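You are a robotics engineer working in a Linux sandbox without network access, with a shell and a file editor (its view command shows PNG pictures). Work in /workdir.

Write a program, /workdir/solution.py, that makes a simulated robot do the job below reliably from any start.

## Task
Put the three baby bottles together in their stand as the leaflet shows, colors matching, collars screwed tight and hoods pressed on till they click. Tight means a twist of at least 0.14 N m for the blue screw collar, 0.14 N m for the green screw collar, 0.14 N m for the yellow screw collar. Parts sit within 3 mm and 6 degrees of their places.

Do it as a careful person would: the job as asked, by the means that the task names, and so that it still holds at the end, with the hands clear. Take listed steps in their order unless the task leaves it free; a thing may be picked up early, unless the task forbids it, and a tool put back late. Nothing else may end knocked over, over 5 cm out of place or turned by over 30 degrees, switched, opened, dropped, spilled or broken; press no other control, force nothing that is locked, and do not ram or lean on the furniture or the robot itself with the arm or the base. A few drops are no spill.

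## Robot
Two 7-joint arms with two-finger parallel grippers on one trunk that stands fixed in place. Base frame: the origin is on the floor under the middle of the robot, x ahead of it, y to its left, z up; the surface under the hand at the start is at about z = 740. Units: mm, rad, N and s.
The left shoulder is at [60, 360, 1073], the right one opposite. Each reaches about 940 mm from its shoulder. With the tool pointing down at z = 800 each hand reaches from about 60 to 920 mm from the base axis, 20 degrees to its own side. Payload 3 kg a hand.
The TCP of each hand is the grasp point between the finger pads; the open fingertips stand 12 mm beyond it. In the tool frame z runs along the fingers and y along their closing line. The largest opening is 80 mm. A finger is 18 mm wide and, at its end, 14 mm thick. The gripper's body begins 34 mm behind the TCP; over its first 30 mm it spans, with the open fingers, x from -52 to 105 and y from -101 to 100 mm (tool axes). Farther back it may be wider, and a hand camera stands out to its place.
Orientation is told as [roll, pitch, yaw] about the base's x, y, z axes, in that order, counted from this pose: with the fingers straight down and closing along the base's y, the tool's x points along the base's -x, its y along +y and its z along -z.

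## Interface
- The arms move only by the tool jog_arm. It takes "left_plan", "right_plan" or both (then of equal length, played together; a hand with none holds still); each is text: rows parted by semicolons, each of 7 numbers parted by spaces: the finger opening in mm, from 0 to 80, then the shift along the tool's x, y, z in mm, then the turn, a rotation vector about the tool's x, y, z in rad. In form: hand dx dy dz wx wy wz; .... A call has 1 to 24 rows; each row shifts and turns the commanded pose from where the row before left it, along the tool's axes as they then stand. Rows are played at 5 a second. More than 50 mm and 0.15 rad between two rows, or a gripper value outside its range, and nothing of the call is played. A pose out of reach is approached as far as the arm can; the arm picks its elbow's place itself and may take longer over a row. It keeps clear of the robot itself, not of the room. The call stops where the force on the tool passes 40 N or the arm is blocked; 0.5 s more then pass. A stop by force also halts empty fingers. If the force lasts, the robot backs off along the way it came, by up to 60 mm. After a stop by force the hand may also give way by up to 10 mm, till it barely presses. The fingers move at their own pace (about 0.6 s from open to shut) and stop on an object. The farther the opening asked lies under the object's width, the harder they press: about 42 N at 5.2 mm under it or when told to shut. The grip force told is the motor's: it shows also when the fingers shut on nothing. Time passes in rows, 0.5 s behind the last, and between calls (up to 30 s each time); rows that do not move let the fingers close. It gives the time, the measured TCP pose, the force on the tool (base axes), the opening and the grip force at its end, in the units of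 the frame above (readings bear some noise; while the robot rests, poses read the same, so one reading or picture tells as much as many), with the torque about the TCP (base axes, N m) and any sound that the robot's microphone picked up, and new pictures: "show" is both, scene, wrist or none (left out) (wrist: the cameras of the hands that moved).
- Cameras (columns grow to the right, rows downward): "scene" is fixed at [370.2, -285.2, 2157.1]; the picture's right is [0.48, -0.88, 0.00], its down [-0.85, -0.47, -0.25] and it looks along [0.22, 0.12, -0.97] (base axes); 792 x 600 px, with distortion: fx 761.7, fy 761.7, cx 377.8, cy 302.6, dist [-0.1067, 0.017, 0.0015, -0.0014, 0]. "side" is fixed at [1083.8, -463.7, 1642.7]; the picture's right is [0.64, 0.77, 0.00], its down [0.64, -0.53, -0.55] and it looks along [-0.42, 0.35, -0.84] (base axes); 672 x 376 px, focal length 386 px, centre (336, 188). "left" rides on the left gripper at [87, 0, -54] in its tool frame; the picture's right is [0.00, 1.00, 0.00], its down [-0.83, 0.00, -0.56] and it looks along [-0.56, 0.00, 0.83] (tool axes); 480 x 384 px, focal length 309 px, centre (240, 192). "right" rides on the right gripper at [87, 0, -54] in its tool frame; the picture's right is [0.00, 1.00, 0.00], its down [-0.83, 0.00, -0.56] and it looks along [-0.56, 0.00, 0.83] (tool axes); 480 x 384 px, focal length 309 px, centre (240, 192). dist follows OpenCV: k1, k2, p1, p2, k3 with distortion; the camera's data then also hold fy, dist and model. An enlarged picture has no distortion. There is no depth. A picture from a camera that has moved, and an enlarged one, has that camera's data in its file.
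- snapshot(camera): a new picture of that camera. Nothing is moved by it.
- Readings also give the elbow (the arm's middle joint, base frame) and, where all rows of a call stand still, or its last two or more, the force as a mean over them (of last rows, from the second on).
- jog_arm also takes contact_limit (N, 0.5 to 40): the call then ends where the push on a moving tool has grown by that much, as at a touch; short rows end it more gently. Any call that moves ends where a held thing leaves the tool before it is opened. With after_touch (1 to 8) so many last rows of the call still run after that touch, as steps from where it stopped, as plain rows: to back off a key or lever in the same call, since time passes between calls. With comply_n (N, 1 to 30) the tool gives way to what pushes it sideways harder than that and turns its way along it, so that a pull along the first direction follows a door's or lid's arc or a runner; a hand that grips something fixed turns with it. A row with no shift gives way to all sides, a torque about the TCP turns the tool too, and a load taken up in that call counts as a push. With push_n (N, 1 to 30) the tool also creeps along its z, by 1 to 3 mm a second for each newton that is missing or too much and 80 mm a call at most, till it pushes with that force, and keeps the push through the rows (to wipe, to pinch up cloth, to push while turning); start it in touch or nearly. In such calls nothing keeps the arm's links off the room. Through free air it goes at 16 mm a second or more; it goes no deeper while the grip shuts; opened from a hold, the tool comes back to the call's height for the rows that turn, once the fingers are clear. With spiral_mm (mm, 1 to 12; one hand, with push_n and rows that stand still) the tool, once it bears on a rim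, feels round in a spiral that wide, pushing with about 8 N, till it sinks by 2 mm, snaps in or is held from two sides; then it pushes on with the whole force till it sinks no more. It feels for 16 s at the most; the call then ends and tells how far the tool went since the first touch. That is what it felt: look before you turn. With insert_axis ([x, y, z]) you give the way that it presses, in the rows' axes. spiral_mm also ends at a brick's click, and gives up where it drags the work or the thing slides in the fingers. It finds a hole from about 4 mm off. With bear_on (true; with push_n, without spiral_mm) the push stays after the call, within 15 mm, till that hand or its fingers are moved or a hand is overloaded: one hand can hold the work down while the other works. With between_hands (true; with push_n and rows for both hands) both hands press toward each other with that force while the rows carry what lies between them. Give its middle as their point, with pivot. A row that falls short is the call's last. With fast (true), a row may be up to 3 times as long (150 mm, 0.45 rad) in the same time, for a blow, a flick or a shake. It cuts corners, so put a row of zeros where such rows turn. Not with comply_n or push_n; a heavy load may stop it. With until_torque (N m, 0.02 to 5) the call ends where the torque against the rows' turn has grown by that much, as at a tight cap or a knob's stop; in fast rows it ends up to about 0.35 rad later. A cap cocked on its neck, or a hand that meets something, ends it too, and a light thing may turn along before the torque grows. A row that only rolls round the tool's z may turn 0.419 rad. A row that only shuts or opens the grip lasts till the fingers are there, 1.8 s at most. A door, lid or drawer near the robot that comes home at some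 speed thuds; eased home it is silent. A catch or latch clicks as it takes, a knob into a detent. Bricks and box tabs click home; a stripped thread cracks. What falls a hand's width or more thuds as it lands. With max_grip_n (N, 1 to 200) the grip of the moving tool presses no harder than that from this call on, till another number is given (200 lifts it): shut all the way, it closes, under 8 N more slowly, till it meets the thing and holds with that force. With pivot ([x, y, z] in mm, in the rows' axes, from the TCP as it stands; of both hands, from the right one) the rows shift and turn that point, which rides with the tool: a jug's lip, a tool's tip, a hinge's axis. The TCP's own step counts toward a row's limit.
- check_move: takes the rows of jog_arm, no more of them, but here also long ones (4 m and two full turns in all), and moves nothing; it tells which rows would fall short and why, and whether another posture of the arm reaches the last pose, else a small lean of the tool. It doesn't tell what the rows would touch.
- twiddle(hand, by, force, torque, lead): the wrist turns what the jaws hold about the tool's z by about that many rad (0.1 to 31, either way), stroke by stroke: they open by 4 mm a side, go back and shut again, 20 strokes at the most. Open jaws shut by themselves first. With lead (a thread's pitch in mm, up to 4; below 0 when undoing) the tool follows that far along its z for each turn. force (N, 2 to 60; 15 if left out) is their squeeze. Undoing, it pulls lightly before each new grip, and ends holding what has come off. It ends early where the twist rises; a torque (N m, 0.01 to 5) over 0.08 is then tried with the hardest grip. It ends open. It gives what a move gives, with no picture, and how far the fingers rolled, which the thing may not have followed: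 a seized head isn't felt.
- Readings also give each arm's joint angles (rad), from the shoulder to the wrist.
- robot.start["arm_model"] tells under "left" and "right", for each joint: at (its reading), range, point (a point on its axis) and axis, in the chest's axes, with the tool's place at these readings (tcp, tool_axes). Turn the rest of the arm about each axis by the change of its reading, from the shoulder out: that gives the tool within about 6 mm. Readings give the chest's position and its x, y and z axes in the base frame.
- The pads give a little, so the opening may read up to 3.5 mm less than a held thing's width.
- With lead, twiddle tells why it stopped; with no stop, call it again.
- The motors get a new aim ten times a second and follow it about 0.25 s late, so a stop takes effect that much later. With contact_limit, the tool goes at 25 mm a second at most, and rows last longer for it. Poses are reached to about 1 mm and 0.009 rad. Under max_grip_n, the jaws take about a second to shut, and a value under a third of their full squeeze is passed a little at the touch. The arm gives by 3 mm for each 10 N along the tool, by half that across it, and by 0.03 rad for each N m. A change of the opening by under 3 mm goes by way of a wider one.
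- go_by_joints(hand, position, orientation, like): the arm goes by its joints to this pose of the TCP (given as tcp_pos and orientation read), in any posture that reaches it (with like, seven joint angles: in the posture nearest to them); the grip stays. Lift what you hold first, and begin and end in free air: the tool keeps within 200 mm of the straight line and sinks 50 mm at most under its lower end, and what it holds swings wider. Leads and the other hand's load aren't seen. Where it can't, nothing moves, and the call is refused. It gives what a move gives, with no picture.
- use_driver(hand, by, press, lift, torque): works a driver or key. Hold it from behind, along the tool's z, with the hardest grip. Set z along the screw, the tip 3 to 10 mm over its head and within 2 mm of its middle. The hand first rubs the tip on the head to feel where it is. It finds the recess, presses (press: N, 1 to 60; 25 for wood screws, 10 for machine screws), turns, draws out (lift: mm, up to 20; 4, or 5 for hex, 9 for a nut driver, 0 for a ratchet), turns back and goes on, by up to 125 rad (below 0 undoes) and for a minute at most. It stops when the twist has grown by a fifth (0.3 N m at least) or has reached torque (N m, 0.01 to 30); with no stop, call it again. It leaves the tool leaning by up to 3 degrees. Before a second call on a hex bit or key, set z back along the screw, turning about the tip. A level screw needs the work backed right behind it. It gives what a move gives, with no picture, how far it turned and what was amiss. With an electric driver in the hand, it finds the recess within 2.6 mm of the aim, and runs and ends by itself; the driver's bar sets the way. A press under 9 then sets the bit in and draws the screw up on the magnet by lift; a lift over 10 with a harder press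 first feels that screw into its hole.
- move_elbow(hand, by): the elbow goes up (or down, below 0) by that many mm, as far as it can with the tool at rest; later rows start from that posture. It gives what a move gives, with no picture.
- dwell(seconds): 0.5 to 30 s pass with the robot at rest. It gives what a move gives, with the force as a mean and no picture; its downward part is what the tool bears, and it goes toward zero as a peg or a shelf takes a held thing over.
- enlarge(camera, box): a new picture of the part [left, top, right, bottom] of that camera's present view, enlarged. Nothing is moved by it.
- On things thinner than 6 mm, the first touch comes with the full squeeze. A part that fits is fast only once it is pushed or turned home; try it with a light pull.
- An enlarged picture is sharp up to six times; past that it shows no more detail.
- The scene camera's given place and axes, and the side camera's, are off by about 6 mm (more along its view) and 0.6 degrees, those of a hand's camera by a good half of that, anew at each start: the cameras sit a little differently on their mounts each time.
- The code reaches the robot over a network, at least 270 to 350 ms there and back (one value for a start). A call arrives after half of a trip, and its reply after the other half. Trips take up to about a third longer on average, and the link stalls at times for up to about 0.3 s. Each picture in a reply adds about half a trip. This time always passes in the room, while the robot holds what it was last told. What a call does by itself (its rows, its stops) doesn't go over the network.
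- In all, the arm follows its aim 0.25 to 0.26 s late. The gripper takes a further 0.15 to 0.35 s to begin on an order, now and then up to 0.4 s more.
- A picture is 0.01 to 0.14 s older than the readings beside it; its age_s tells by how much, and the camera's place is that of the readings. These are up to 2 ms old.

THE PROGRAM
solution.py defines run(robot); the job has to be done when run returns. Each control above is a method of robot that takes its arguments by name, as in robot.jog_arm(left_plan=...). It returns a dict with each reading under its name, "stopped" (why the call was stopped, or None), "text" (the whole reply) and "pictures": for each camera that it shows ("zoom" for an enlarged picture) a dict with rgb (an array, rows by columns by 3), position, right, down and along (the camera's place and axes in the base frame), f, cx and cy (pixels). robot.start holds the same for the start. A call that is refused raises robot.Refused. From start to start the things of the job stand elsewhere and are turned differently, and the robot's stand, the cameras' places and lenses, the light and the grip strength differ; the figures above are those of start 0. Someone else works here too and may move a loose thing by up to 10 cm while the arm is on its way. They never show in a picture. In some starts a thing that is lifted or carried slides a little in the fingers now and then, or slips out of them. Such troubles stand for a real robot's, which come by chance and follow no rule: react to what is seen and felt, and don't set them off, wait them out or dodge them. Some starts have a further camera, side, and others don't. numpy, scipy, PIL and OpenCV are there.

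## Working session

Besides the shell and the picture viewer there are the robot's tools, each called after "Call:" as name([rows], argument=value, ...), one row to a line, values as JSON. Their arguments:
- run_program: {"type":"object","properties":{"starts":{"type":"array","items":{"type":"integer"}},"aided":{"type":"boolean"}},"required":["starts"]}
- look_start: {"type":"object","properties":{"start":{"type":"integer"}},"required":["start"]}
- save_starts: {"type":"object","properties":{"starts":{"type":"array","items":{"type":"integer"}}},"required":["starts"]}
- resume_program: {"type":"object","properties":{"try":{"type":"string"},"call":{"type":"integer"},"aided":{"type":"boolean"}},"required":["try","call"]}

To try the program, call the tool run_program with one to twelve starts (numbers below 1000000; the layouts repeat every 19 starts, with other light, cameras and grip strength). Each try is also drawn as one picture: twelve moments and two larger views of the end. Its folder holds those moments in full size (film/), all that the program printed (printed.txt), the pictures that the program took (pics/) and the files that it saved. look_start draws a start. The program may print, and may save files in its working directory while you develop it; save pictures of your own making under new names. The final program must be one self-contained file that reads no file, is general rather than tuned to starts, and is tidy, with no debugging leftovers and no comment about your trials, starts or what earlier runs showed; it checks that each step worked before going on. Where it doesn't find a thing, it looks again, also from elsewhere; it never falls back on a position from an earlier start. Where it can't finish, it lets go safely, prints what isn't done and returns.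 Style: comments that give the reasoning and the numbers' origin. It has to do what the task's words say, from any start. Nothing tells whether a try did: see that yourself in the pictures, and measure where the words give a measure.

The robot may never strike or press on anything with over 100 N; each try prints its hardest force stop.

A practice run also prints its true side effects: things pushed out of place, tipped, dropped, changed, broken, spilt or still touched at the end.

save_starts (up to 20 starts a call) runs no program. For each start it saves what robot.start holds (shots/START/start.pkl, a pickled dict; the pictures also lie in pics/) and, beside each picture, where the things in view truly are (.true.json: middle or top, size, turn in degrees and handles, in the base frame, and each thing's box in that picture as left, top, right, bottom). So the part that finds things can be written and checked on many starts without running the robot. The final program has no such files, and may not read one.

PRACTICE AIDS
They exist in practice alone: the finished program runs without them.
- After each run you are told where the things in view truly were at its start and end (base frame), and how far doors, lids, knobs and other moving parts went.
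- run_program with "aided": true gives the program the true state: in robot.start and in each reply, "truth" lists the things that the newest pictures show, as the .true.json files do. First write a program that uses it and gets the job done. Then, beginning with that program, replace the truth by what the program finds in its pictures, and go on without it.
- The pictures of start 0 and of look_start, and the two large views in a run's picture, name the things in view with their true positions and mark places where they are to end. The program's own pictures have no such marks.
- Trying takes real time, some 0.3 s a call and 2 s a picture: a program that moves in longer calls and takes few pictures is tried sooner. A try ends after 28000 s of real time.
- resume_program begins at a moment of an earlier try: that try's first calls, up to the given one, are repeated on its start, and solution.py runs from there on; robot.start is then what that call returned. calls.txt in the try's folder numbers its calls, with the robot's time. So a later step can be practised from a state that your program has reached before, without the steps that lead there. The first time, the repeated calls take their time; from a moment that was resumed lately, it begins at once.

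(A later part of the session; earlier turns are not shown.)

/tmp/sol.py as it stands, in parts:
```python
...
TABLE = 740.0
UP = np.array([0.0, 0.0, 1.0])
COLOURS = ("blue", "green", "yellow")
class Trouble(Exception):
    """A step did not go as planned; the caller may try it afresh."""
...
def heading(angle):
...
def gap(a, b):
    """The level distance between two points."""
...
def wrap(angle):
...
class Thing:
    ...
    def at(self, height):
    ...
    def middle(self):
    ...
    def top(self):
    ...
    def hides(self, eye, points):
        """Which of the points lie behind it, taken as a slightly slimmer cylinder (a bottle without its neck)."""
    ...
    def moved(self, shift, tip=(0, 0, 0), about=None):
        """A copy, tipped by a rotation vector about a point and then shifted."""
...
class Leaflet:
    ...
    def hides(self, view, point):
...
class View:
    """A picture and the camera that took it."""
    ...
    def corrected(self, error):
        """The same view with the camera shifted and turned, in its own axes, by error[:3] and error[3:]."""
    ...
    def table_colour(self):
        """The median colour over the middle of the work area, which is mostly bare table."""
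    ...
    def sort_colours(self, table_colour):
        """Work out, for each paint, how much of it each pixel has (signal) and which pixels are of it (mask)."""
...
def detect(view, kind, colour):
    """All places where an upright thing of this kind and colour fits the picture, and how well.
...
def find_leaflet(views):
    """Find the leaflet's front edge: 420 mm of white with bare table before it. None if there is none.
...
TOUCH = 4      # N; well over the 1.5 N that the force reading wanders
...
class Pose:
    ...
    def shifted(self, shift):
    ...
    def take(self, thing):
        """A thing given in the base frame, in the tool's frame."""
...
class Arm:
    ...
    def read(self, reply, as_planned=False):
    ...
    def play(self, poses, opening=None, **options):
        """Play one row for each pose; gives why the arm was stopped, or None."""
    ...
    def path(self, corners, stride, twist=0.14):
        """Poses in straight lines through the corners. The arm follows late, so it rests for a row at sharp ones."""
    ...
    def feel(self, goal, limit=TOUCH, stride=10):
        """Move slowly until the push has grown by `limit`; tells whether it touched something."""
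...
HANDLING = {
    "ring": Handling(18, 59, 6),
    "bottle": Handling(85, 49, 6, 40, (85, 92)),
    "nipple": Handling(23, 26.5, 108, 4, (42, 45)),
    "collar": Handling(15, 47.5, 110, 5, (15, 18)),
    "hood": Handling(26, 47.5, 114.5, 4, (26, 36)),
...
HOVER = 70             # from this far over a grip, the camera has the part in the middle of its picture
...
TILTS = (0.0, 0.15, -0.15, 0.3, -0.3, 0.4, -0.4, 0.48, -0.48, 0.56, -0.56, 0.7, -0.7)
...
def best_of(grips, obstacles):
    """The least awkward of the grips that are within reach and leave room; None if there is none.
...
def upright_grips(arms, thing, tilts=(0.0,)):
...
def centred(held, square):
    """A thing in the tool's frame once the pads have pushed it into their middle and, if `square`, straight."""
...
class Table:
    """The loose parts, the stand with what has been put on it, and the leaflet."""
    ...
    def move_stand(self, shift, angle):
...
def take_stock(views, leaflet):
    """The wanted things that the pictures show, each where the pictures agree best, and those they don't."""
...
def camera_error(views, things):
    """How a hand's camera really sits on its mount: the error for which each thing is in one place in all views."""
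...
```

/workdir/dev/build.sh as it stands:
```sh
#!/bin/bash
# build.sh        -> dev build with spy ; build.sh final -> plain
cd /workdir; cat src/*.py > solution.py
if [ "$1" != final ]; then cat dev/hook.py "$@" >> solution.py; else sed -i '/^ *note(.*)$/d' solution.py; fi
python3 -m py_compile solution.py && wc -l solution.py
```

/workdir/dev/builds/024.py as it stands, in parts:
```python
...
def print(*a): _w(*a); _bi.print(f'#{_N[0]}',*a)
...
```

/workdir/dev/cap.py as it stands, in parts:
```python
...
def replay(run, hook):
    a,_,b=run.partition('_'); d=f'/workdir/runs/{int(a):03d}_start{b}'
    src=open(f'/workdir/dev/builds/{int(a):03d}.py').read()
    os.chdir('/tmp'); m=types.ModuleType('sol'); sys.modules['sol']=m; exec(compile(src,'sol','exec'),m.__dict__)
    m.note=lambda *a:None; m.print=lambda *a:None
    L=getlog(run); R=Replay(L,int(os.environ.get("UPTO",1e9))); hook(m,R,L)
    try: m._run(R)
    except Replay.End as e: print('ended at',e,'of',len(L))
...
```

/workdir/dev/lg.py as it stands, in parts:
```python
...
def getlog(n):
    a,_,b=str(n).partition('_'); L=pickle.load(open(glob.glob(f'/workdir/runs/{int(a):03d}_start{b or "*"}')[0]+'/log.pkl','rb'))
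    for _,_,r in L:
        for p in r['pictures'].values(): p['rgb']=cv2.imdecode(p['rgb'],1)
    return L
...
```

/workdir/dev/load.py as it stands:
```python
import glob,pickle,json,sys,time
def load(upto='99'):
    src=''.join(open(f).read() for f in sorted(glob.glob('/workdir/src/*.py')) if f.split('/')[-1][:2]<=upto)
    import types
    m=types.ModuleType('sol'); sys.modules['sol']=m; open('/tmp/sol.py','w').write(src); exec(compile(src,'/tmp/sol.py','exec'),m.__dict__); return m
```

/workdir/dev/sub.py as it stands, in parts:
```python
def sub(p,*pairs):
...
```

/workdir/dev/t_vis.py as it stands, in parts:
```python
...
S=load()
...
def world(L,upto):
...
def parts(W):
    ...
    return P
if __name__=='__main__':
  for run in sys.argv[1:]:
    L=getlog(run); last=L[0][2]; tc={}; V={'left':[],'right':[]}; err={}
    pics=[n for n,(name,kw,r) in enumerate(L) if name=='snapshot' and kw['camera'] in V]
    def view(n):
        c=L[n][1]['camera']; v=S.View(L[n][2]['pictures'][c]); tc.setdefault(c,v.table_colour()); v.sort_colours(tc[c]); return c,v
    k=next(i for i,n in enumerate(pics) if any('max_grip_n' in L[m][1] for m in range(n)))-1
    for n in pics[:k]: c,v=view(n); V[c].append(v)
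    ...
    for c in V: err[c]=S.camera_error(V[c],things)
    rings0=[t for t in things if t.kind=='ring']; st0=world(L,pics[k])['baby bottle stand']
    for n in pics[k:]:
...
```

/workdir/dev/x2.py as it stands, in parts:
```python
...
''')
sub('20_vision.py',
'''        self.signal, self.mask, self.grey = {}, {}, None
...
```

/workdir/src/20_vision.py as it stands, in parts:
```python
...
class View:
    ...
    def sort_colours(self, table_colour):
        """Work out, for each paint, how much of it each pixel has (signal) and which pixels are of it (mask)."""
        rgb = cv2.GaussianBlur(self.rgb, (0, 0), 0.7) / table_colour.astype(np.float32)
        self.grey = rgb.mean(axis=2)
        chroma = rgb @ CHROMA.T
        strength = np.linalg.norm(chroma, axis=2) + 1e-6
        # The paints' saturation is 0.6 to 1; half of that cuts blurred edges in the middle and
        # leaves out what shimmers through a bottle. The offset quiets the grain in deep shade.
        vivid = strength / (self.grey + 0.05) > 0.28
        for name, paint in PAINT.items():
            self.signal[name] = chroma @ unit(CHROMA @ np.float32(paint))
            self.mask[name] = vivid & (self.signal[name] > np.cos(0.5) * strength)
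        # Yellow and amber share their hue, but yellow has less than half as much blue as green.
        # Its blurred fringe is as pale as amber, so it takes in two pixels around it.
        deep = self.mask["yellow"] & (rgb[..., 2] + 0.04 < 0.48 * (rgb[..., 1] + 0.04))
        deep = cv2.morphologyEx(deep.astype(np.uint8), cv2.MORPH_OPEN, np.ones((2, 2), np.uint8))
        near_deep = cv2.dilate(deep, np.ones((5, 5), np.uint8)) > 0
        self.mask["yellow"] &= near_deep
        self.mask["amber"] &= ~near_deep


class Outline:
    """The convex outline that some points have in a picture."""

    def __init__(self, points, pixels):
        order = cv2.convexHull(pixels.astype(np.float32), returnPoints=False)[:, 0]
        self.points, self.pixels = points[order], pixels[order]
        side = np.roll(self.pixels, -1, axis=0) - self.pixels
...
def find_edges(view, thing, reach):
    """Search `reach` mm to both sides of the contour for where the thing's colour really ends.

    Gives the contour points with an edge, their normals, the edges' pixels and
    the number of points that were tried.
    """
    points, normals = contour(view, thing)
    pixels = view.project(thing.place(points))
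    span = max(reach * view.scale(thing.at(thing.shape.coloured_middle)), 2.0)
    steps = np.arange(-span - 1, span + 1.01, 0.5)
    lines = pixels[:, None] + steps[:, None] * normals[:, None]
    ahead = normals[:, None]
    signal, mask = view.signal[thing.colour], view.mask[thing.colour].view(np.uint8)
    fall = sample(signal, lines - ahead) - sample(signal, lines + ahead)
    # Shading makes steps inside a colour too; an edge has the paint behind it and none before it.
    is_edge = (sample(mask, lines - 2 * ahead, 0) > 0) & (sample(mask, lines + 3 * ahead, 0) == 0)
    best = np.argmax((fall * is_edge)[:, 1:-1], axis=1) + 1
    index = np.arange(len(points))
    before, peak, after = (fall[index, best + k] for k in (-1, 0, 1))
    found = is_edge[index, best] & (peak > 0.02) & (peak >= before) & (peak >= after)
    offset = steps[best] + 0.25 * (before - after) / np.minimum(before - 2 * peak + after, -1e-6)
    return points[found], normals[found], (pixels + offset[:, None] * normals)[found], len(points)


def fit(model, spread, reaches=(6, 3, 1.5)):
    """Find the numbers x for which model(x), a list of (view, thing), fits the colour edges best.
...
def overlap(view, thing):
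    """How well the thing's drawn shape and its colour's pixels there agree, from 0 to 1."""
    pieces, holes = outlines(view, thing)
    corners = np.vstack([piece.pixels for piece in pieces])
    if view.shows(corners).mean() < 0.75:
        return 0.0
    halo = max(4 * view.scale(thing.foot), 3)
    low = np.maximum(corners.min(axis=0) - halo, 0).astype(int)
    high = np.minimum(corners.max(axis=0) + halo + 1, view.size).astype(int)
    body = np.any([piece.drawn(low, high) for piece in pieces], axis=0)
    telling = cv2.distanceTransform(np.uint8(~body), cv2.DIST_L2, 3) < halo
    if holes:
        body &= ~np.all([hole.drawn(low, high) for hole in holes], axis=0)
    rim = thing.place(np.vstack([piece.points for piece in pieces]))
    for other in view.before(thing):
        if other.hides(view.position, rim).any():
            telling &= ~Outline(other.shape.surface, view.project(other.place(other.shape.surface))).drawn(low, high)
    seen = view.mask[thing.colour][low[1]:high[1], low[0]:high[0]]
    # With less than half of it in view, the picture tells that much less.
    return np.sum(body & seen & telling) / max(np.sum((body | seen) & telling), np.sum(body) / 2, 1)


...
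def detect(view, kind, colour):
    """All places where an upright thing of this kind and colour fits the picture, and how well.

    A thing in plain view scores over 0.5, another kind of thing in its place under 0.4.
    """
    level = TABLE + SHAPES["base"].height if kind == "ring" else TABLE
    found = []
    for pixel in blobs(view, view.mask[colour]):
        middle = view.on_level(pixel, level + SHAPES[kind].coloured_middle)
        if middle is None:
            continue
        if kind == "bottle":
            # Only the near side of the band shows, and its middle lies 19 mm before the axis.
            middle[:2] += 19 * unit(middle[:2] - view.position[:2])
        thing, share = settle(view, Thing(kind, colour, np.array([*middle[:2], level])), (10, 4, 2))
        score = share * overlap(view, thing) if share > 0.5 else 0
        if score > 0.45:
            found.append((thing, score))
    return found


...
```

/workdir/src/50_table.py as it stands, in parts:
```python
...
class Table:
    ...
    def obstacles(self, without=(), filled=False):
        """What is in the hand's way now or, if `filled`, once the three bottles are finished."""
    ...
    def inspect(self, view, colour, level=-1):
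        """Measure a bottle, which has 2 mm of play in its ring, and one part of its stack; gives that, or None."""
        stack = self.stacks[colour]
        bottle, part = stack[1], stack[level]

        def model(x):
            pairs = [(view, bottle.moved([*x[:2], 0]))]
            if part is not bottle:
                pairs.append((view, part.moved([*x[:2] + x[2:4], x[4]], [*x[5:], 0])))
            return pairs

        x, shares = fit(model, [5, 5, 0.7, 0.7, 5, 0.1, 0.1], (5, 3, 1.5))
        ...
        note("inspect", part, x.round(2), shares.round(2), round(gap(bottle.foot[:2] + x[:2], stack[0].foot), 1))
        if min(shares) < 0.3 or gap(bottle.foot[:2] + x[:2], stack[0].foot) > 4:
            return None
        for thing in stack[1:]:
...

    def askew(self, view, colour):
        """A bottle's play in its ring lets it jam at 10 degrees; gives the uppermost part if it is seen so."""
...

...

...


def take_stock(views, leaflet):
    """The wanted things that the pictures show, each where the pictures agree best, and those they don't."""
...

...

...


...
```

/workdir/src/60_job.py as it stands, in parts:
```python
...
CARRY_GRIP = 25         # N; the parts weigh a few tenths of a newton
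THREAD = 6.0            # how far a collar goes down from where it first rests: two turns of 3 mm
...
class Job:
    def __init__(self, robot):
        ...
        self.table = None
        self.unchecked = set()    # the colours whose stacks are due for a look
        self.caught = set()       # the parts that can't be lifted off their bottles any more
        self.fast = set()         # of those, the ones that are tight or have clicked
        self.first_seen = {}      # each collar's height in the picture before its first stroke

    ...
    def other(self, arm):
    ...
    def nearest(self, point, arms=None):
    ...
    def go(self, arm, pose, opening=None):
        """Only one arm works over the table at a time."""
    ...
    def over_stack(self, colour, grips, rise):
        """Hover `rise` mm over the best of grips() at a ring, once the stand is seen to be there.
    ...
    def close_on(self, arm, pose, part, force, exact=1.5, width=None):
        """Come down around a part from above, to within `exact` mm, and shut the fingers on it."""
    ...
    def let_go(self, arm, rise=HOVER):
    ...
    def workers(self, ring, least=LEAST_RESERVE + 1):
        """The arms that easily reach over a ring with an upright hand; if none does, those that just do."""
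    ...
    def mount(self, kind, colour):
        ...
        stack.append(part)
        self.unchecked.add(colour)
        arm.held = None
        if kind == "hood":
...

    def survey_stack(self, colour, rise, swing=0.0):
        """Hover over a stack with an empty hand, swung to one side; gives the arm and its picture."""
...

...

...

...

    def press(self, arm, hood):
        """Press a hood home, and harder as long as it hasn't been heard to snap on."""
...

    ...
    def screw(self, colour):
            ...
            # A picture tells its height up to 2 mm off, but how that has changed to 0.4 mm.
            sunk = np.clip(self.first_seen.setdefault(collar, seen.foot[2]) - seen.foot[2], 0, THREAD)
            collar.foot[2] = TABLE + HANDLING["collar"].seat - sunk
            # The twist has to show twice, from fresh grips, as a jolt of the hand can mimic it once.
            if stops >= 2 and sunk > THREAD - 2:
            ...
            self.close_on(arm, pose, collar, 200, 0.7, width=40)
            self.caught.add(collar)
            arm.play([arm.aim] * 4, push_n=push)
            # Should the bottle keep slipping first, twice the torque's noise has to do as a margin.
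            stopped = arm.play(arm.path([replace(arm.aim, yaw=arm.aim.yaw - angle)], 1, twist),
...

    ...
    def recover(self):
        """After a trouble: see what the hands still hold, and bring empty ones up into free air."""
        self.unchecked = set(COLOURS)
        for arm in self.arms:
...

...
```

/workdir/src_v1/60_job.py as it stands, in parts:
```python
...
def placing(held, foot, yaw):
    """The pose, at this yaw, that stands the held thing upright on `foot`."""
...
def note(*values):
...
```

```bash
cd /workdir/dev; cat sub.py; cat > /tmp/p1.py <<'E'
import sys; sys.path.insert(0,'/workdir/dev')
from sub import sub
sub('20_vision.py',
'''        self.mask["amber"] &= ~near_deep

''','''        self.mask["amber"] &= ~near_deep

    def paint_of(self, thing):
        """The mask of a thing's colour. Gloss pales yellow to amber, which only a collar must be told from."""
        if thing.colour == "yellow" and thing.kind != "collar":
            return self.mask["yellow"] | self.mask["amber"]
        return self.mask[thing.colour]

''',
'view.signal[thing.colour], view.mask[thing.colour].view(np.uint8)','view.signal[thing.colour], view.paint_of(thing).view(np.uint8)',
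'seen = view.mask[thing.colour][low[1]','seen = view.paint_of(thing)[low[1]')
s=open('/workdir/src/50_table.py').read()
a=s.index('    def askew('); b=s.index('def take_stock')
s=s[:a]+'''    def misplaced(self, views, colour):
        """How a stack's uppermost part really sits, or None if it isn't there.

        It may be cocked on the neck, or lean with its bottle, which can jam at 10 degrees in the ring.
        """
        ring, *_, top = self.stacks[colour]

        def attempt(guess):
            def model(x):
                return guess.moved(x[:3], [*x[3:], 0], guess.middle)

            x, shares = fit(lambda x: [(view, model(x)) for view in views], [5, 5, 5, 0.2, 0.2], (8, 5, 3, 1.5))
            return model(x), shares.mean()

        guesses = [top] + [top.moved(0, 0.15 * heading(k * np.pi / 4), ring.middle) for k in range(8)]
        seen, share = max(map(attempt, guesses), key=lambda result: result[1])
        note("misplaced", (seen.middle - top.middle).round(1), seen.axis.round(2), round(share, 2))
        return seen if share > 0.4 and seen.tilt < 0.4 and abs(seen.middle[2] - top.middle[2]) < 15 else None


'''+s[b:]
s=s.replace('''        if min(shares) < 0.3 or gap(bottle.foot[:2] + x[:2], stack[0].foot) > 4:
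''','''        # All of a collar's or nipple's outline shows, but only some 0.7 of a band's, or of a hood's on its collar.
        least = 0.6 if part.kind in ("collar", "nipple") else 0.3
        if shares[0] < 0.3 or shares[-1] < least or gap(bottle.foot[:2] + x[:2], stack[0].foot) > 4:
''')
open('/workdir/src/50_table.py','w').write(s)

s=open('/workdir/src/60_job.py').read()
a=s.index('    def survey_stack('); b=s.index('    def press(self')
s=s[:a]+'''    def survey_stack(self, colour, rise, earlier=()):
        """Hover over a stack with an empty hand, turned away from `earlier` yaws; gives the arm and its picture."""
        stack = self.table.stacks[colour]
        arm = self.nearest(stack[0].foot, self.workers(stack[0]))
        if gap(self.other(arm).pose.position, stack[0].foot) < 15:
            arm = self.other(arm)

        def grips():
            return [replace(grip, cost=sum(12 * max(1 - abs(grip.pose.yaw - yaw), 0) for yaw in earlier))
                    for grip in upright_grips([arm], stack[-1])]

        return arm, self.over_stack(colour, grips, rise)[1]

    def check(self, colour):
        """See that the uppermost part of a stack sits within the 3 mm and 6 degrees asked for."""
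        stack = self.table.stacks[colour]
        part, views, earlier, agreeing = stack[-1], [], [], 0
        for _ in range(3):
            arm, view = self.survey_stack(colour, HOVER, earlier)
            views.append(view)
            earlier.append(arm.aim.yaw)
            seen = self.table.inspect(view, colour)
            # It can't sit too low, so that side is left to the picture's error.
            agreeing += bool(seen and -4 < seen.foot[2] - part.foot[2] < 2.5 and seen.tilt < 0.09)
            if agreeing == self.unchecked[colour]:
                del self.unchecked[colour]
                return
        seen = self.table.misplaced(views, colour)
        if seen:
            self.reseat(arm, stack, seen)
        elif part not in self.caught:
            self.table.loose.append(replace(stack.pop(), lost=True))
        raise Trouble(f"the {part} wasn't seen to sit in its place")

    def reseat(self, arm, stack, seen):
        """Take a stack's uppermost part as it sits, ease it upright over its place, and set it down anew."""
        height = HANDLING[seen.kind].height
        upright = replace(seen, foot=seen.at(height) - height * UP, axis=UP)
        # Along their closing line the pads turn it upright by themselves; the hand has to do the rest.
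        grips = [replace(grip, cost=50 * abs(heading(grip.pose.yaw) @ seen.axis))
                 for grip in upright_grips([arm], upright, TILTS[:5])]
        grip = best_of(grips, self.table.obstacles(stack))
        if grip:
            self.go(arm, grip.pose.shifted(HOVER * UP), grip.opening + 4)
            self.close_on(arm, grip.pose, seen, CARRY_GRIP)
            pose = placing(centred(arm.pose.take(seen), True), stack[-1].foot, grip.pose.yaw)
            # A slight lift eases a bottle's jam, and leaves a nipple's 6 mm plug in the neck to draw it along.
            arm.feel(pose.shifted(3 * UP), 2 * TOUCH, 3)
            if seen.kind in ("collar", "hood"):
                # This frees a cocked one; one that holds doesn't lift the bottle out of its 22 mm ring.
                arm.feel(pose.shifted(14 * UP), 2 * TOUCH, 3)
            arm.feel(pose.shifted(-5 * UP), TOUCH, 2)
            self.let_go(arm)

'''+s[b:]
open('/workdir/src/60_job.py','w').write(s)
sub('60_job.py',
'self.unchecked = set()    # the colours whose stacks are due for a look','self.unchecked = {}       # for the stacks that are due for a check, how many pictures have to show them right',
'''        self.unchecked.add(colour)
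''','''        # From one side a cocked part can look right, so it takes two unless it was felt to seat.
        self.unchecked[colour] = 1 if abs(short) < 3.5 else 2
''',
'self.unchecked = set(COLOURS)','self.unchecked = dict.fromkeys(COLOURS, 2)',
"self.first_seen = {}      # each collar's height in the picture before its first stroke","self.unturned = {}        # for a collar and an arm, at what height its camera shows it before any stroke",
'''            sunk = np.clip(self.first_seen.setdefault(collar, seen.foot[2]) - seen.foot[2], 0, THREAD)
            collar.foot[2] = TABLE + HANDLING["collar"].seat - sunk
''','''            resting = TABLE + HANDLING["collar"].seat
            unturned = self.unturned.get((collar, arm), seen.foot[2] + resting - collar.foot[2])
            sunk = np.clip(unturned - seen.foot[2], 0, THREAD)
            collar.foot[2] = resting - sunk
''',
'''            self.caught.add(collar)
            arm.play([arm.aim] * 4''','''            self.caught.add(collar)
            self.unturned[collar, arm] = unturned
            arm.play([arm.aim] * 4''')
E
python3 /tmp/p1.py; grep -n "swing" ../src/60_job.py; sed -n 40,80p t_vis.py
```

```text
def sub(p,*pairs):
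    p='/workdir/src/'+p; s=open(p).read()
    for a,b in zip(pairs[::2],pairs[1::2]):
        assert s.count(a)==1,(p,a,s.count(a)); s=s.replace(a,b)
    open(p,'w').write(s)
58:    def look_at(self, arm, spot, height, swing=0.0):
60:        yaw = arm.bearing(spot) + swing
110:        views = arm.sightings + [self.look_at(arm, mark.foot, 150, swing) for swing in (-1.3, 0, 1.3)]
126:                    views = [self.look_at(self.nearest(spot), spot, CLEAR, swing) for swing in (-1.2, 0, 1.2)]
135:        for swing in (0, 0.8, -0.8):
136:            view = self.look_at(arm, self.table.rings[1].foot, HIGH, swing)
208:        # The pads keep it in their middle and square to them; it can slide and swing between them.
211:        # One camera can hardly tell a slight swing from a shift along its view. The part's weight draws it
        r=next(L[m][2] for m in range(n,0,-1) if 'left_tcp_pos' in L[m][2]); tcp=np.array(r[c+'_tcp_pos'])
        P=parts(W); T=S.Table(rings0+P,None)
        T.move_stand(np.subtract(st['centre'],st0['centre']),S.wrap(2*np.radians(st['yaw']-st0['yaw']))/2)
        ring=min(T.rings,key=lambda g:S.gap(g.foot,tcp))
        if S.gap(ring.foot,tcp)>12: continue
        for col,stack in T.stacks.items():
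            for kind in S.ORDER:
                for p in T.loose:
                    if p.kind==kind and S.gap(p.foot,stack[0].foot)<6 and -8<p.foot[2]-740-S.HANDLING[kind].seat<3: stack.append(p); T.loose.remove(p); break
        held=[p for p in T.loose if S.gap(p.foot,tcp)<15]
        v.known=T.known; out=[]
        S.note=lambda *a: out.append(' '.join(map(str,a)))
        ok=T.follow_stand(v,ring.colour); stack=T.stacks[ring.colour]
        seen=len(stack)>1 and T.inspect(v,ring.colour,1 if held else -1)
        print(run,n,ring.colour,len(stack),'held' if held else '',ok,bool(seen),re.sub(' +',' ',' | '.join(out)).replace('np.float64','').replace("'",''))
```

```bash
cd /workdir/dev; python3 t_vis.py 24_17 22_0 22_6 | grep "yellow hood" | cut -c1-220; cat > t_mis.py <<'E'
from t_vis import *
def setup(run):
    L=getlog(run); tc={}; V={'left':[],'right':[]}; err={}
    pics=[n for n,(name,kw,r) in enumerate(L) if name=='snapshot' and kw['camera'] in V]
    def view(n):
        c=L[n][1]['camera']; v=S.View(L[n][2]['pictures'][c]); tc.setdefault(c,v.table_colour()); v.sort_colours(tc[c]); return c,v
    k=next(i for i,n in enumerate(pics) if any('max_grip_n' in L[m][1] for m in range(n)))-1
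    for n in pics[:k]: c,v=view(n); V[c].append(v)
    things,missing=S.take_stock(V['left']+V['right'],None)
    for c in V: err[c]=S.camera_error(V[c],things)
    rings0=[t for t in things if t.kind=='ring']; st0=world(L,pics[k])['baby bottle stand']
    def at(n):
        c,v=view(n); v=v.corrected(err[c]); W=world(L,n); st=W['baby bottle stand']
        P=parts(W); T=S.Table(rings0+P,None)
        T.move_stand(np.subtract(st['centre'],st0['centre']),S.wrap(2*np.radians(st['yaw']-st0['yaw']))/2)
        for col,stack in T.stacks.items():
            for kind in S.ORDER:
                for p in T.loose:
                    if p.kind==kind and S.gap(p.foot,stack[0].foot)<25 and -8<p.foot[2]-740-S.HANDLING[kind].seat<8:
                        true=p.middle; p.foot=np.array([*stack[0].foot[:2],740+S.HANDLING[kind].seat]); p.true=true-p.middle; stack.append(p); T.loose.remove(p); break
        v.known=T.known; return T,v
    return at
if __name__=='__main__':
  S.note=print
  for run,col,groups in [('24_15','green',[(411,413,415),(411,415),(455,)]),('24_17','green',[(616,618),(631,633),(646,648)]),('24_12','green',[(78,84),(84,86)])]:
    at=setup(run)
    for g in groups:
        tv=[at(n) for n in g]; T=tv[-1][0]; print(run,g,T.stacks[col][-1].true.round(1)); T.misplaced([v for _,v in tv],col)
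E
python3 t_mis.py; head -30 t_detect.py
```

```text
24_17 735 yellow 5  True True stand {blue: (0.0), green: (1.18), yellow: (0.82)} [0.4 1.3] 0.025 | inspect yellow hood [-2.24 -2.37 -0.18 -0.05 0.75 -0.02 -0.02] [0.78 0.85] 1.7
24_17 737 yellow 5  True True stand {blue: (0.0), green: (1.14), yellow: (0.83)} [0.2 1.2] 0.027 | inspect yellow hood [-2.26 -2.38 -0.24 -0.08 0.75 -0.02 -0.02] [0.81 0.8 ] 1.7
24_17 739 yellow 5  True True stand {blue: (0.0), green: (0.72), yellow: (0.85)} [1. 1.5] 0.018 | inspect yellow hood [-2.65 -2.58 -0.2 0.04 1.17 -0.04 -0.01] [0.78 0.92] 1.6
24_17 746 yellow 5  True True stand {blue: (1.04), green: (0.98), yellow: (0.75)} [1.4 1.1] 0.013 | inspect yellow hood [-2.57 -0.8 -0.12 -0.25 0.79 0.02 -0.03] [0.75 0.87] 1.2
24_15 (411, 413, 415) [5.1 2.7 6. ]
misplaced [5.5 3.3 4.9] [0.16 0.25 0.95] 0.98
24_15 (411, 415) [5.1 2.7 6. ]
misplaced [5.6 2.9 5.1] [0.16 0.28 0.95] 0.97
24_15 (455,) [3.1 1.7 0. ]
misplaced [ 4.   2.4 -2.3] [0.01 0.03 1.  ] 1.0
24_17 (616, 618) [ 4.  -9.7  0.5]
misplaced [  4.7 -10.2   0.2] [ 0.1  -0.25  0.96] 0.82
24_17 (631, 633) [  4.  -10.7   0.5]
misplaced [  3.5 -11.3   0.5] [ 0.07 -0.25  0.96] 0.79
24_17 (646, 648) [  3.  -10.7   0.5]
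misplaced [  3.4 -11.2   0.8] [ 0.04 -0.25  0.97] 0.79
24_12 (78, 84) [9.4 0.5 3. ]
misplaced [10.9  1.7  3.6] [0.17 0.03 0.99] 0.74
24_12 (84, 86) [9.4 0.5 3. ]
misplaced [10.5  1.   5.2] [0.16 0.01 0.99] 0.79
import sys; sys.path.insert(0,'/workdir/dev')
from load import *; from lay import truth
import numpy as np
S=load('20')
def tk(t):
    n=t['name']; 
    kind='bottle' if 'baby bottle' in n and 'stand' not in n else 'nipple' if 'nipple' in n else 'collar' if 'collar' in n else 'hood' if 'hood' in n else None
    return kind,('amber' if kind=='nipple' else n.split()[0])
stat={}
t0=time.time()
for s in range(19):
    st=pickle.load(open(f'/workdir/shots/{s}/start.pkl','rb')); T=[]
    for t in truth(s):
        k,c=tk(t)
        if k: T.append((k,c,np.array(t['centre'][:2])))
        elif 'stand' in t['name']:
            a=np.radians(t['yaw'])
            for i,c in enumerate(S.COLOURS): T.append(('ring',c,np.array(t['centre'][:2])+(i-1)*76*np.array([np.cos(a),np.sin(a)])))
    for cam,pic in st['pictures'].items():
        v=S.View(pic); v.sort_colours(v.table_colour())
        for kind in S.SHAPES:
            for c in (['amber'] if kind=='nipple' else S.COLOURS):
                for th,sc,sh in S.detect(v,kind,c,746 if kind=='ring' else 740):
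                    d=min([np.linalg.norm(p-th.foot[:2]) for k,cc,p in T if k==kind and cc==c]+[999])
                    stat.setdefault(('hand' if cam in('left','right') else cam,kind,d<25),[]).append((sc,sh,d))
print(time.time()-t0)
for k in sorted(stat):
    a=np.array(stat[k]); print(k,len(a),'iou',np.percentile(a[:,0],[5,25,50,95,100]).round(2),'share',np.percentile(a[:,1],[5,25,50,95,100]).round(2),'d',np.percentile(a[:,2],[50,95]).round(1))Traceback (most recent call last):
  File "/workdir/dev/t_vis.py", line 52, in <module>
    ok=T.follow_stand(v,ring.colour); stack=T.stacks[ring.colour]
  File "/tmp/sol.py", line 1245, in follow_stand
    best = attempt(np.zeros(2), 0.0)
  File "/tmp/sol.py", line 1240, in attempt
    scores[mark.colour] += share if mark.kind == "ring" else share / 2
    ~~~~~~^^^^^^^^^^^^^
KeyError: 'amber'
```

```bash
cd /workdir/dev; cat > t_stock.py <<'E'
from t_vis import *
import os
for d in sorted(glob.glob('/workdir/runs/*')):
    run=os.path.basename(d).replace('_start','_')
    if int(run[:3])<int(sys.argv[1]) or not os.path.exists(d+'/log.pkl'): continue
    L=pickle.load(open(d+'/log.pkl','rb'))[:45]
    for _,_,r in L:
        for p in r['pictures'].values(): p['rgb']=cv2.imdecode(p['rgb'],1)
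    tc={}; V=[]
    for n,(name,kw,r) in enumerate(L):
        if name=='snapshot' and kw['camera'] in('left','right') and len(V)<4:
            c=kw['camera']; v=S.View(r['pictures'][c]); tc.setdefault(c,v.table_colour()); v.sort_colours(tc[c]); V.append(v); last=n
    if not L[0][2].get('truth'): continue
    W=world(L,last); P=parts(W)
    wrong=[]; right=[]
    for v in V:
        for kind,col in dict.fromkeys(S.WANTED):
            if kind=='ring' or col not in('yellow','amber'): continue
            for t,sc in S.detect(v,kind,col):
                dd=min([S.gap(t.foot,p.foot) for p in P if (p.kind,p.colour)==(kind,col)]+[999])
                (right if dd<20 else wrong).append((kind,round(float(sc),2)))
    print(run,'hood',[s for k,s in right if k=='hood'],'bottle',[s for k,s in right if k=='bottle'],'WRONG',wrong)
E
python3 t_stock.py 18
```

```text
019_0 hood [0.97, 0.98] bottle [0.65, 0.65, 0.68, 0.74, 0.84, 0.78] WRONG []
019_1 hood [0.9] bottle [0.73] WRONG []
019_2 hood [0.96, 0.96] bottle [0.91, 0.91, 0.92, 0.91] WRONG []
019_3 hood [0.97, 0.96] bottle [0.93, 0.93, 0.93, 0.9, 0.9, 0.9] WRONG [('hood', 0.71), ('hood', 0.55)]
019_4 hood [0.98, 0.9] bottle [0.91, 0.91, 0.91] WRONG []
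019_5 hood [0.95, 0.98] bottle [0.74, 0.77, 0.79, 0.77] WRONG [('hood', 0.52)]
019_6 hood [0.98, 0.98] bottle [0.9, 0.9, 0.9, 0.9] WRONG [('hood', 0.53)]
019_7 hood [0.87, 0.9] bottle [0.67, 0.66, 0.69, 0.66] WRONG []
020_13 hood [0.95, 0.96] bottle [0.81, 0.78, 0.75, 0.91, 0.91, 0.91] WRONG [('hood', 0.46)]
020_3 hood [0.96, 0.96] bottle [0.92, 0.92, 0.91, 0.92, 0.92, 0.91] WRONG [('hood', 0.69), ('hood', 0.51)]
020_4 hood [0.97, 0.89] bottle [0.88, 0.88, 0.87] WRONG []
020_7 hood [0.9, 0.94] bottle [0.6, 0.68, 0.7, 0.71] WRONG []
021_0 hood [0.96, 0.96] bottle [0.68, 0.66, 0.69, 0.76, 0.73, 0.76] WRONG []
021_1 hood [0.82] bottle [0.7] WRONG []
021_2 hood [0.96, 0.94] bottle [0.93, 0.91, 0.91, 0.92] WRONG [('hood', 0.54)]
021_6 hood [0.97, 0.98] bottle [0.91, 0.9, 0.9, 0.9] WRONG [('hood', 0.53)]
022_0 hood [0.97, 0.97] bottle [0.68, 0.65, 0.68, 0.72, 0.74, 0.72] WRONG []
022_1 hood [0.95] bottle [0.7] WRONG []
022_2 hood [0.97, 0.95] bottle [0.92, 0.92, 0.92, 0.92] WRONG [('hood', 0.54)]
022_6 hood [0.97, 0.98] bottle [0.92, 0.9, 0.9, 0.9] WRONG [('hood', 0.52)]
023_13 hood [0.95, 0.96] bottle [0.75, 0.75, 0.75, 0.92, 0.92, 0.91] WRONG []
023_15 hood [0.98, 0.98] bottle [0.88] WRONG [('hood', 0.5)]
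023_16 hood [0.97] bottle [0.66, 0.64, 0.64, 0.64] WRONG [('hood', 0.54)]
023_3 hood [0.96, 0.96] bottle [0.92, 0.92, 0.91, 0.9, 0.9, 0.9] WRONG [('hood', 0.63), ('hood', 0.54)]
024_12 hood [0.78, 0.75, 0.97, 0.62] bottle [0.91] WRONG [('hood', 0.52)]
024_14 hood [0.94, 0.97, 0.96] bottle [0.85, 0.83, 0.85, 0.89, 0.86, 0.89] WRONG []
024_15 hood [0.98, 0.98] bottle [0.88] WRONG [('hood', 0.49)]
024_17 hood [0.96, 0.96] bottle [0.59, 0.62, 0.6, 0.68, 0.73, 0.68] WRONG [('hood', 0.48)]
```

```bash
cd /workdir/dev; python3 - <<'E'
s=open('t_stock.py').read()
s=s.replace("(right if dd<20 else wrong).append((kind,round(float(sc),2)))","""near=min(P,key=lambda p:S.gap(p.foot,t.foot)); (right if dd<20 else wrong).append((kind,round(float(sc),2)) if dd<20 else (kind,round(float(sc),2),t.foot[:2].round().tolist(),str(near),round(S.gap(near.foot,t.foot)),bool(lf and lf.hides(v,t.middle))))""")
s=s.replace("    wrong=[]; right=[]","    wrong=[]; right=[]; lf=S.find_leaflet(V)")
s=s.replace("    print(run,'hood',[s for k,s in right if k=='hood'],'bottle',[s for k,s in right if k=='bottle'],'WRONG',wrong)","    if wrong: print(run,'WRONG',wrong)")
open('t_stock.py','w').write(s)
E
python3 t_stock.py 18
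```

```text
019_3 WRONG [('hood', 0.71, [587.0, -118.0], 'yellow collar', 1, False), ('hood', 0.55, [589.0, -115.0], 'yellow collar', 3, False)]
019_5 WRONG [('hood', 0.52, [644.0, -145.0], 'yellow collar', 3, False)]
019_6 WRONG [('hood', 0.53, [581.0, -488.0], 'yellow collar', 2, False)]
020_13 WRONG [('hood', 0.46, [568.0, -286.0], 'yellow collar', 3, False)]
020_3 WRONG [('hood', 0.69, [587.0, -118.0], 'yellow collar', 1, False), ('hood', 0.51, [589.0, -115.0], 'yellow collar', 3, False)]
021_2 WRONG [('hood', 0.54, [619.0, -84.0], 'yellow collar', 5, False)]
021_6 WRONG [('hood', 0.53, [581.0, -488.0], 'yellow collar', 2, False)]
022_2 WRONG [('hood', 0.54, [619.0, -83.0], 'yellow collar', 5, False)]
022_6 WRONG [('hood', 0.52, [581.0, -488.0], 'yellow collar', 2, False)]
023_15 WRONG [('hood', 0.5, [674.0, 151.0], 'yellow collar', 4, False)]
023_16 WRONG [('hood', 0.54, [581.0, -7.0], 'yellow collar', 2, False)]
023_3 WRONG [('hood', 0.63, [587.0, -118.0], 'yellow collar', 1, False), ('hood', 0.54, [589.0, -115.0], 'yellow collar', 3, False)]
024_12 WRONG [('hood', 0.52, [665.0, -7.0], 'yellow collar', 3, False)]
024_15 WRONG [('hood', 0.49, [674.0, 151.0], 'yellow collar', 4, False)]
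024_17 WRONG [('hood', 0.48, [603.0, -126.0], 'yellow collar', 2, False)]
```

```bash
cd /workdir/dev; sed 's/^import os/import os; S.View.paint_of=lambda s,t: s.mask[t.colour]/' t_stock.py > /tmp/t_old.py; cp /tmp/t_old.py t_old.py; python3 t_old.py 22; rm t_old.py;  sed "s/if kind=='ring' or col not in('yellow','amber'): continue/if kind=='ring': continue/" t_stock.py > t_all.py; python3 t_all.py 22 | cut -c1-400; rm t_all.py
```

```text
022_6 WRONG [('hood', 0.52, [581.0, -488.0], 'yellow collar', 2, False)]
023_15 WRONG [('hood', 0.5, [674.0, 151.0], 'yellow collar', 4, False)]
023_16 WRONG [('hood', 0.46, [581.0, -7.0], 'yellow collar', 2, False)]
023_3 WRONG [('hood', 0.64, [587.0, -118.0], 'yellow collar', 1, False), ('hood', 0.54, [589.0, -115.0], 'yellow collar', 3, False)]
024_12 WRONG [('hood', 0.5, [665.0, -7.0], 'yellow collar', 3, False)]
024_15 WRONG [('hood', 0.49, [674.0, 151.0], 'yellow collar', 4, False)]
024_17 WRONG [('hood', 0.53, [603.0, -126.0], 'yellow collar', 3, False)]
022_0 WRONG [('hood', 0.45, [612.0, -2.0], 'green collar', 2, False)]
022_1 WRONG [('hood', 0.45, [595.0, -354.0], 'blue collar', 2, False)]
022_2 WRONG [('hood', 0.51, [665.0, -310.0], 'blue collar', 6, False), ('hood', 0.46, [663.0, -314.0], 'blue collar', 6, False), ('hood', 0.54, [619.0, -83.0], 'yellow collar', 5, False)]
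022_6 WRONG [('hood', 0.52, [581.0, -488.0], 'yellow collar', 2, False), ('hood', 0.45, [627.0, 37.0], 'green collar', 2, False)]
023_13 WRONG [('hood', 0.47, [575.0, 53.0], 'green collar', 3, False), ('hood', 0.46, [576.0, 57.0], 'green collar', 3, False)]
023_15 WRONG [('hood', 0.46, [556.0, -54.0], 'green collar', 4, False), ('hood', 0.5, [674.0, 151.0], 'yellow collar', 4, False)]
023_16 WRONG [('hood', 0.46, [628.0, 232.0], 'green collar', 2, False), ('hood', 0.51, [631.0, 235.0], 'green collar', 6, False), ('hood', 0.54, [581.0, -7.0], 'yellow collar', 2, False), ('hood', 0.49, [694.0, -396.0], 'blue collar', 17, False)]
023_3 WRONG [('hood', 0.63, [587.0, -118.0], 'yellow collar', 1, False), ('hood', 0.54, [589.0, -115.0], 'yellow collar', 3, False)]
024_12 WRONG [('hood', 0.52, [665.0, -7.0], 'yellow collar', 3, False)]
024_15 WRONG [('hood', 0.49, [674.0, 151.0], 'yellow collar', 4, False), ('hood', 0.46, [561.0, -52.0], 'green collar', 2, False)]
024_17 WRONG [('hood', 0.48, [593.0, 75.0], 'green collar', 2, False), ('hood', 0.48, [603.0, -126.0], 'yellow collar', 2, False)]
```

```bash
cd /workdir; python3 - <<'E'
import sys; sys.path.insert(0,'/workdir/dev')
from sub import sub
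sub('20_vision.py','A thing in plain view scores over 0.5, another kind of thing in its place under 0.4.','A thing in plain view scores 0.6 to 1. A hood also half fits where a collar lies, but the collar fits better.')
E
dev/build.sh; cp solution.py dev/builds/025.py
```

```text
2084 solution.py
```

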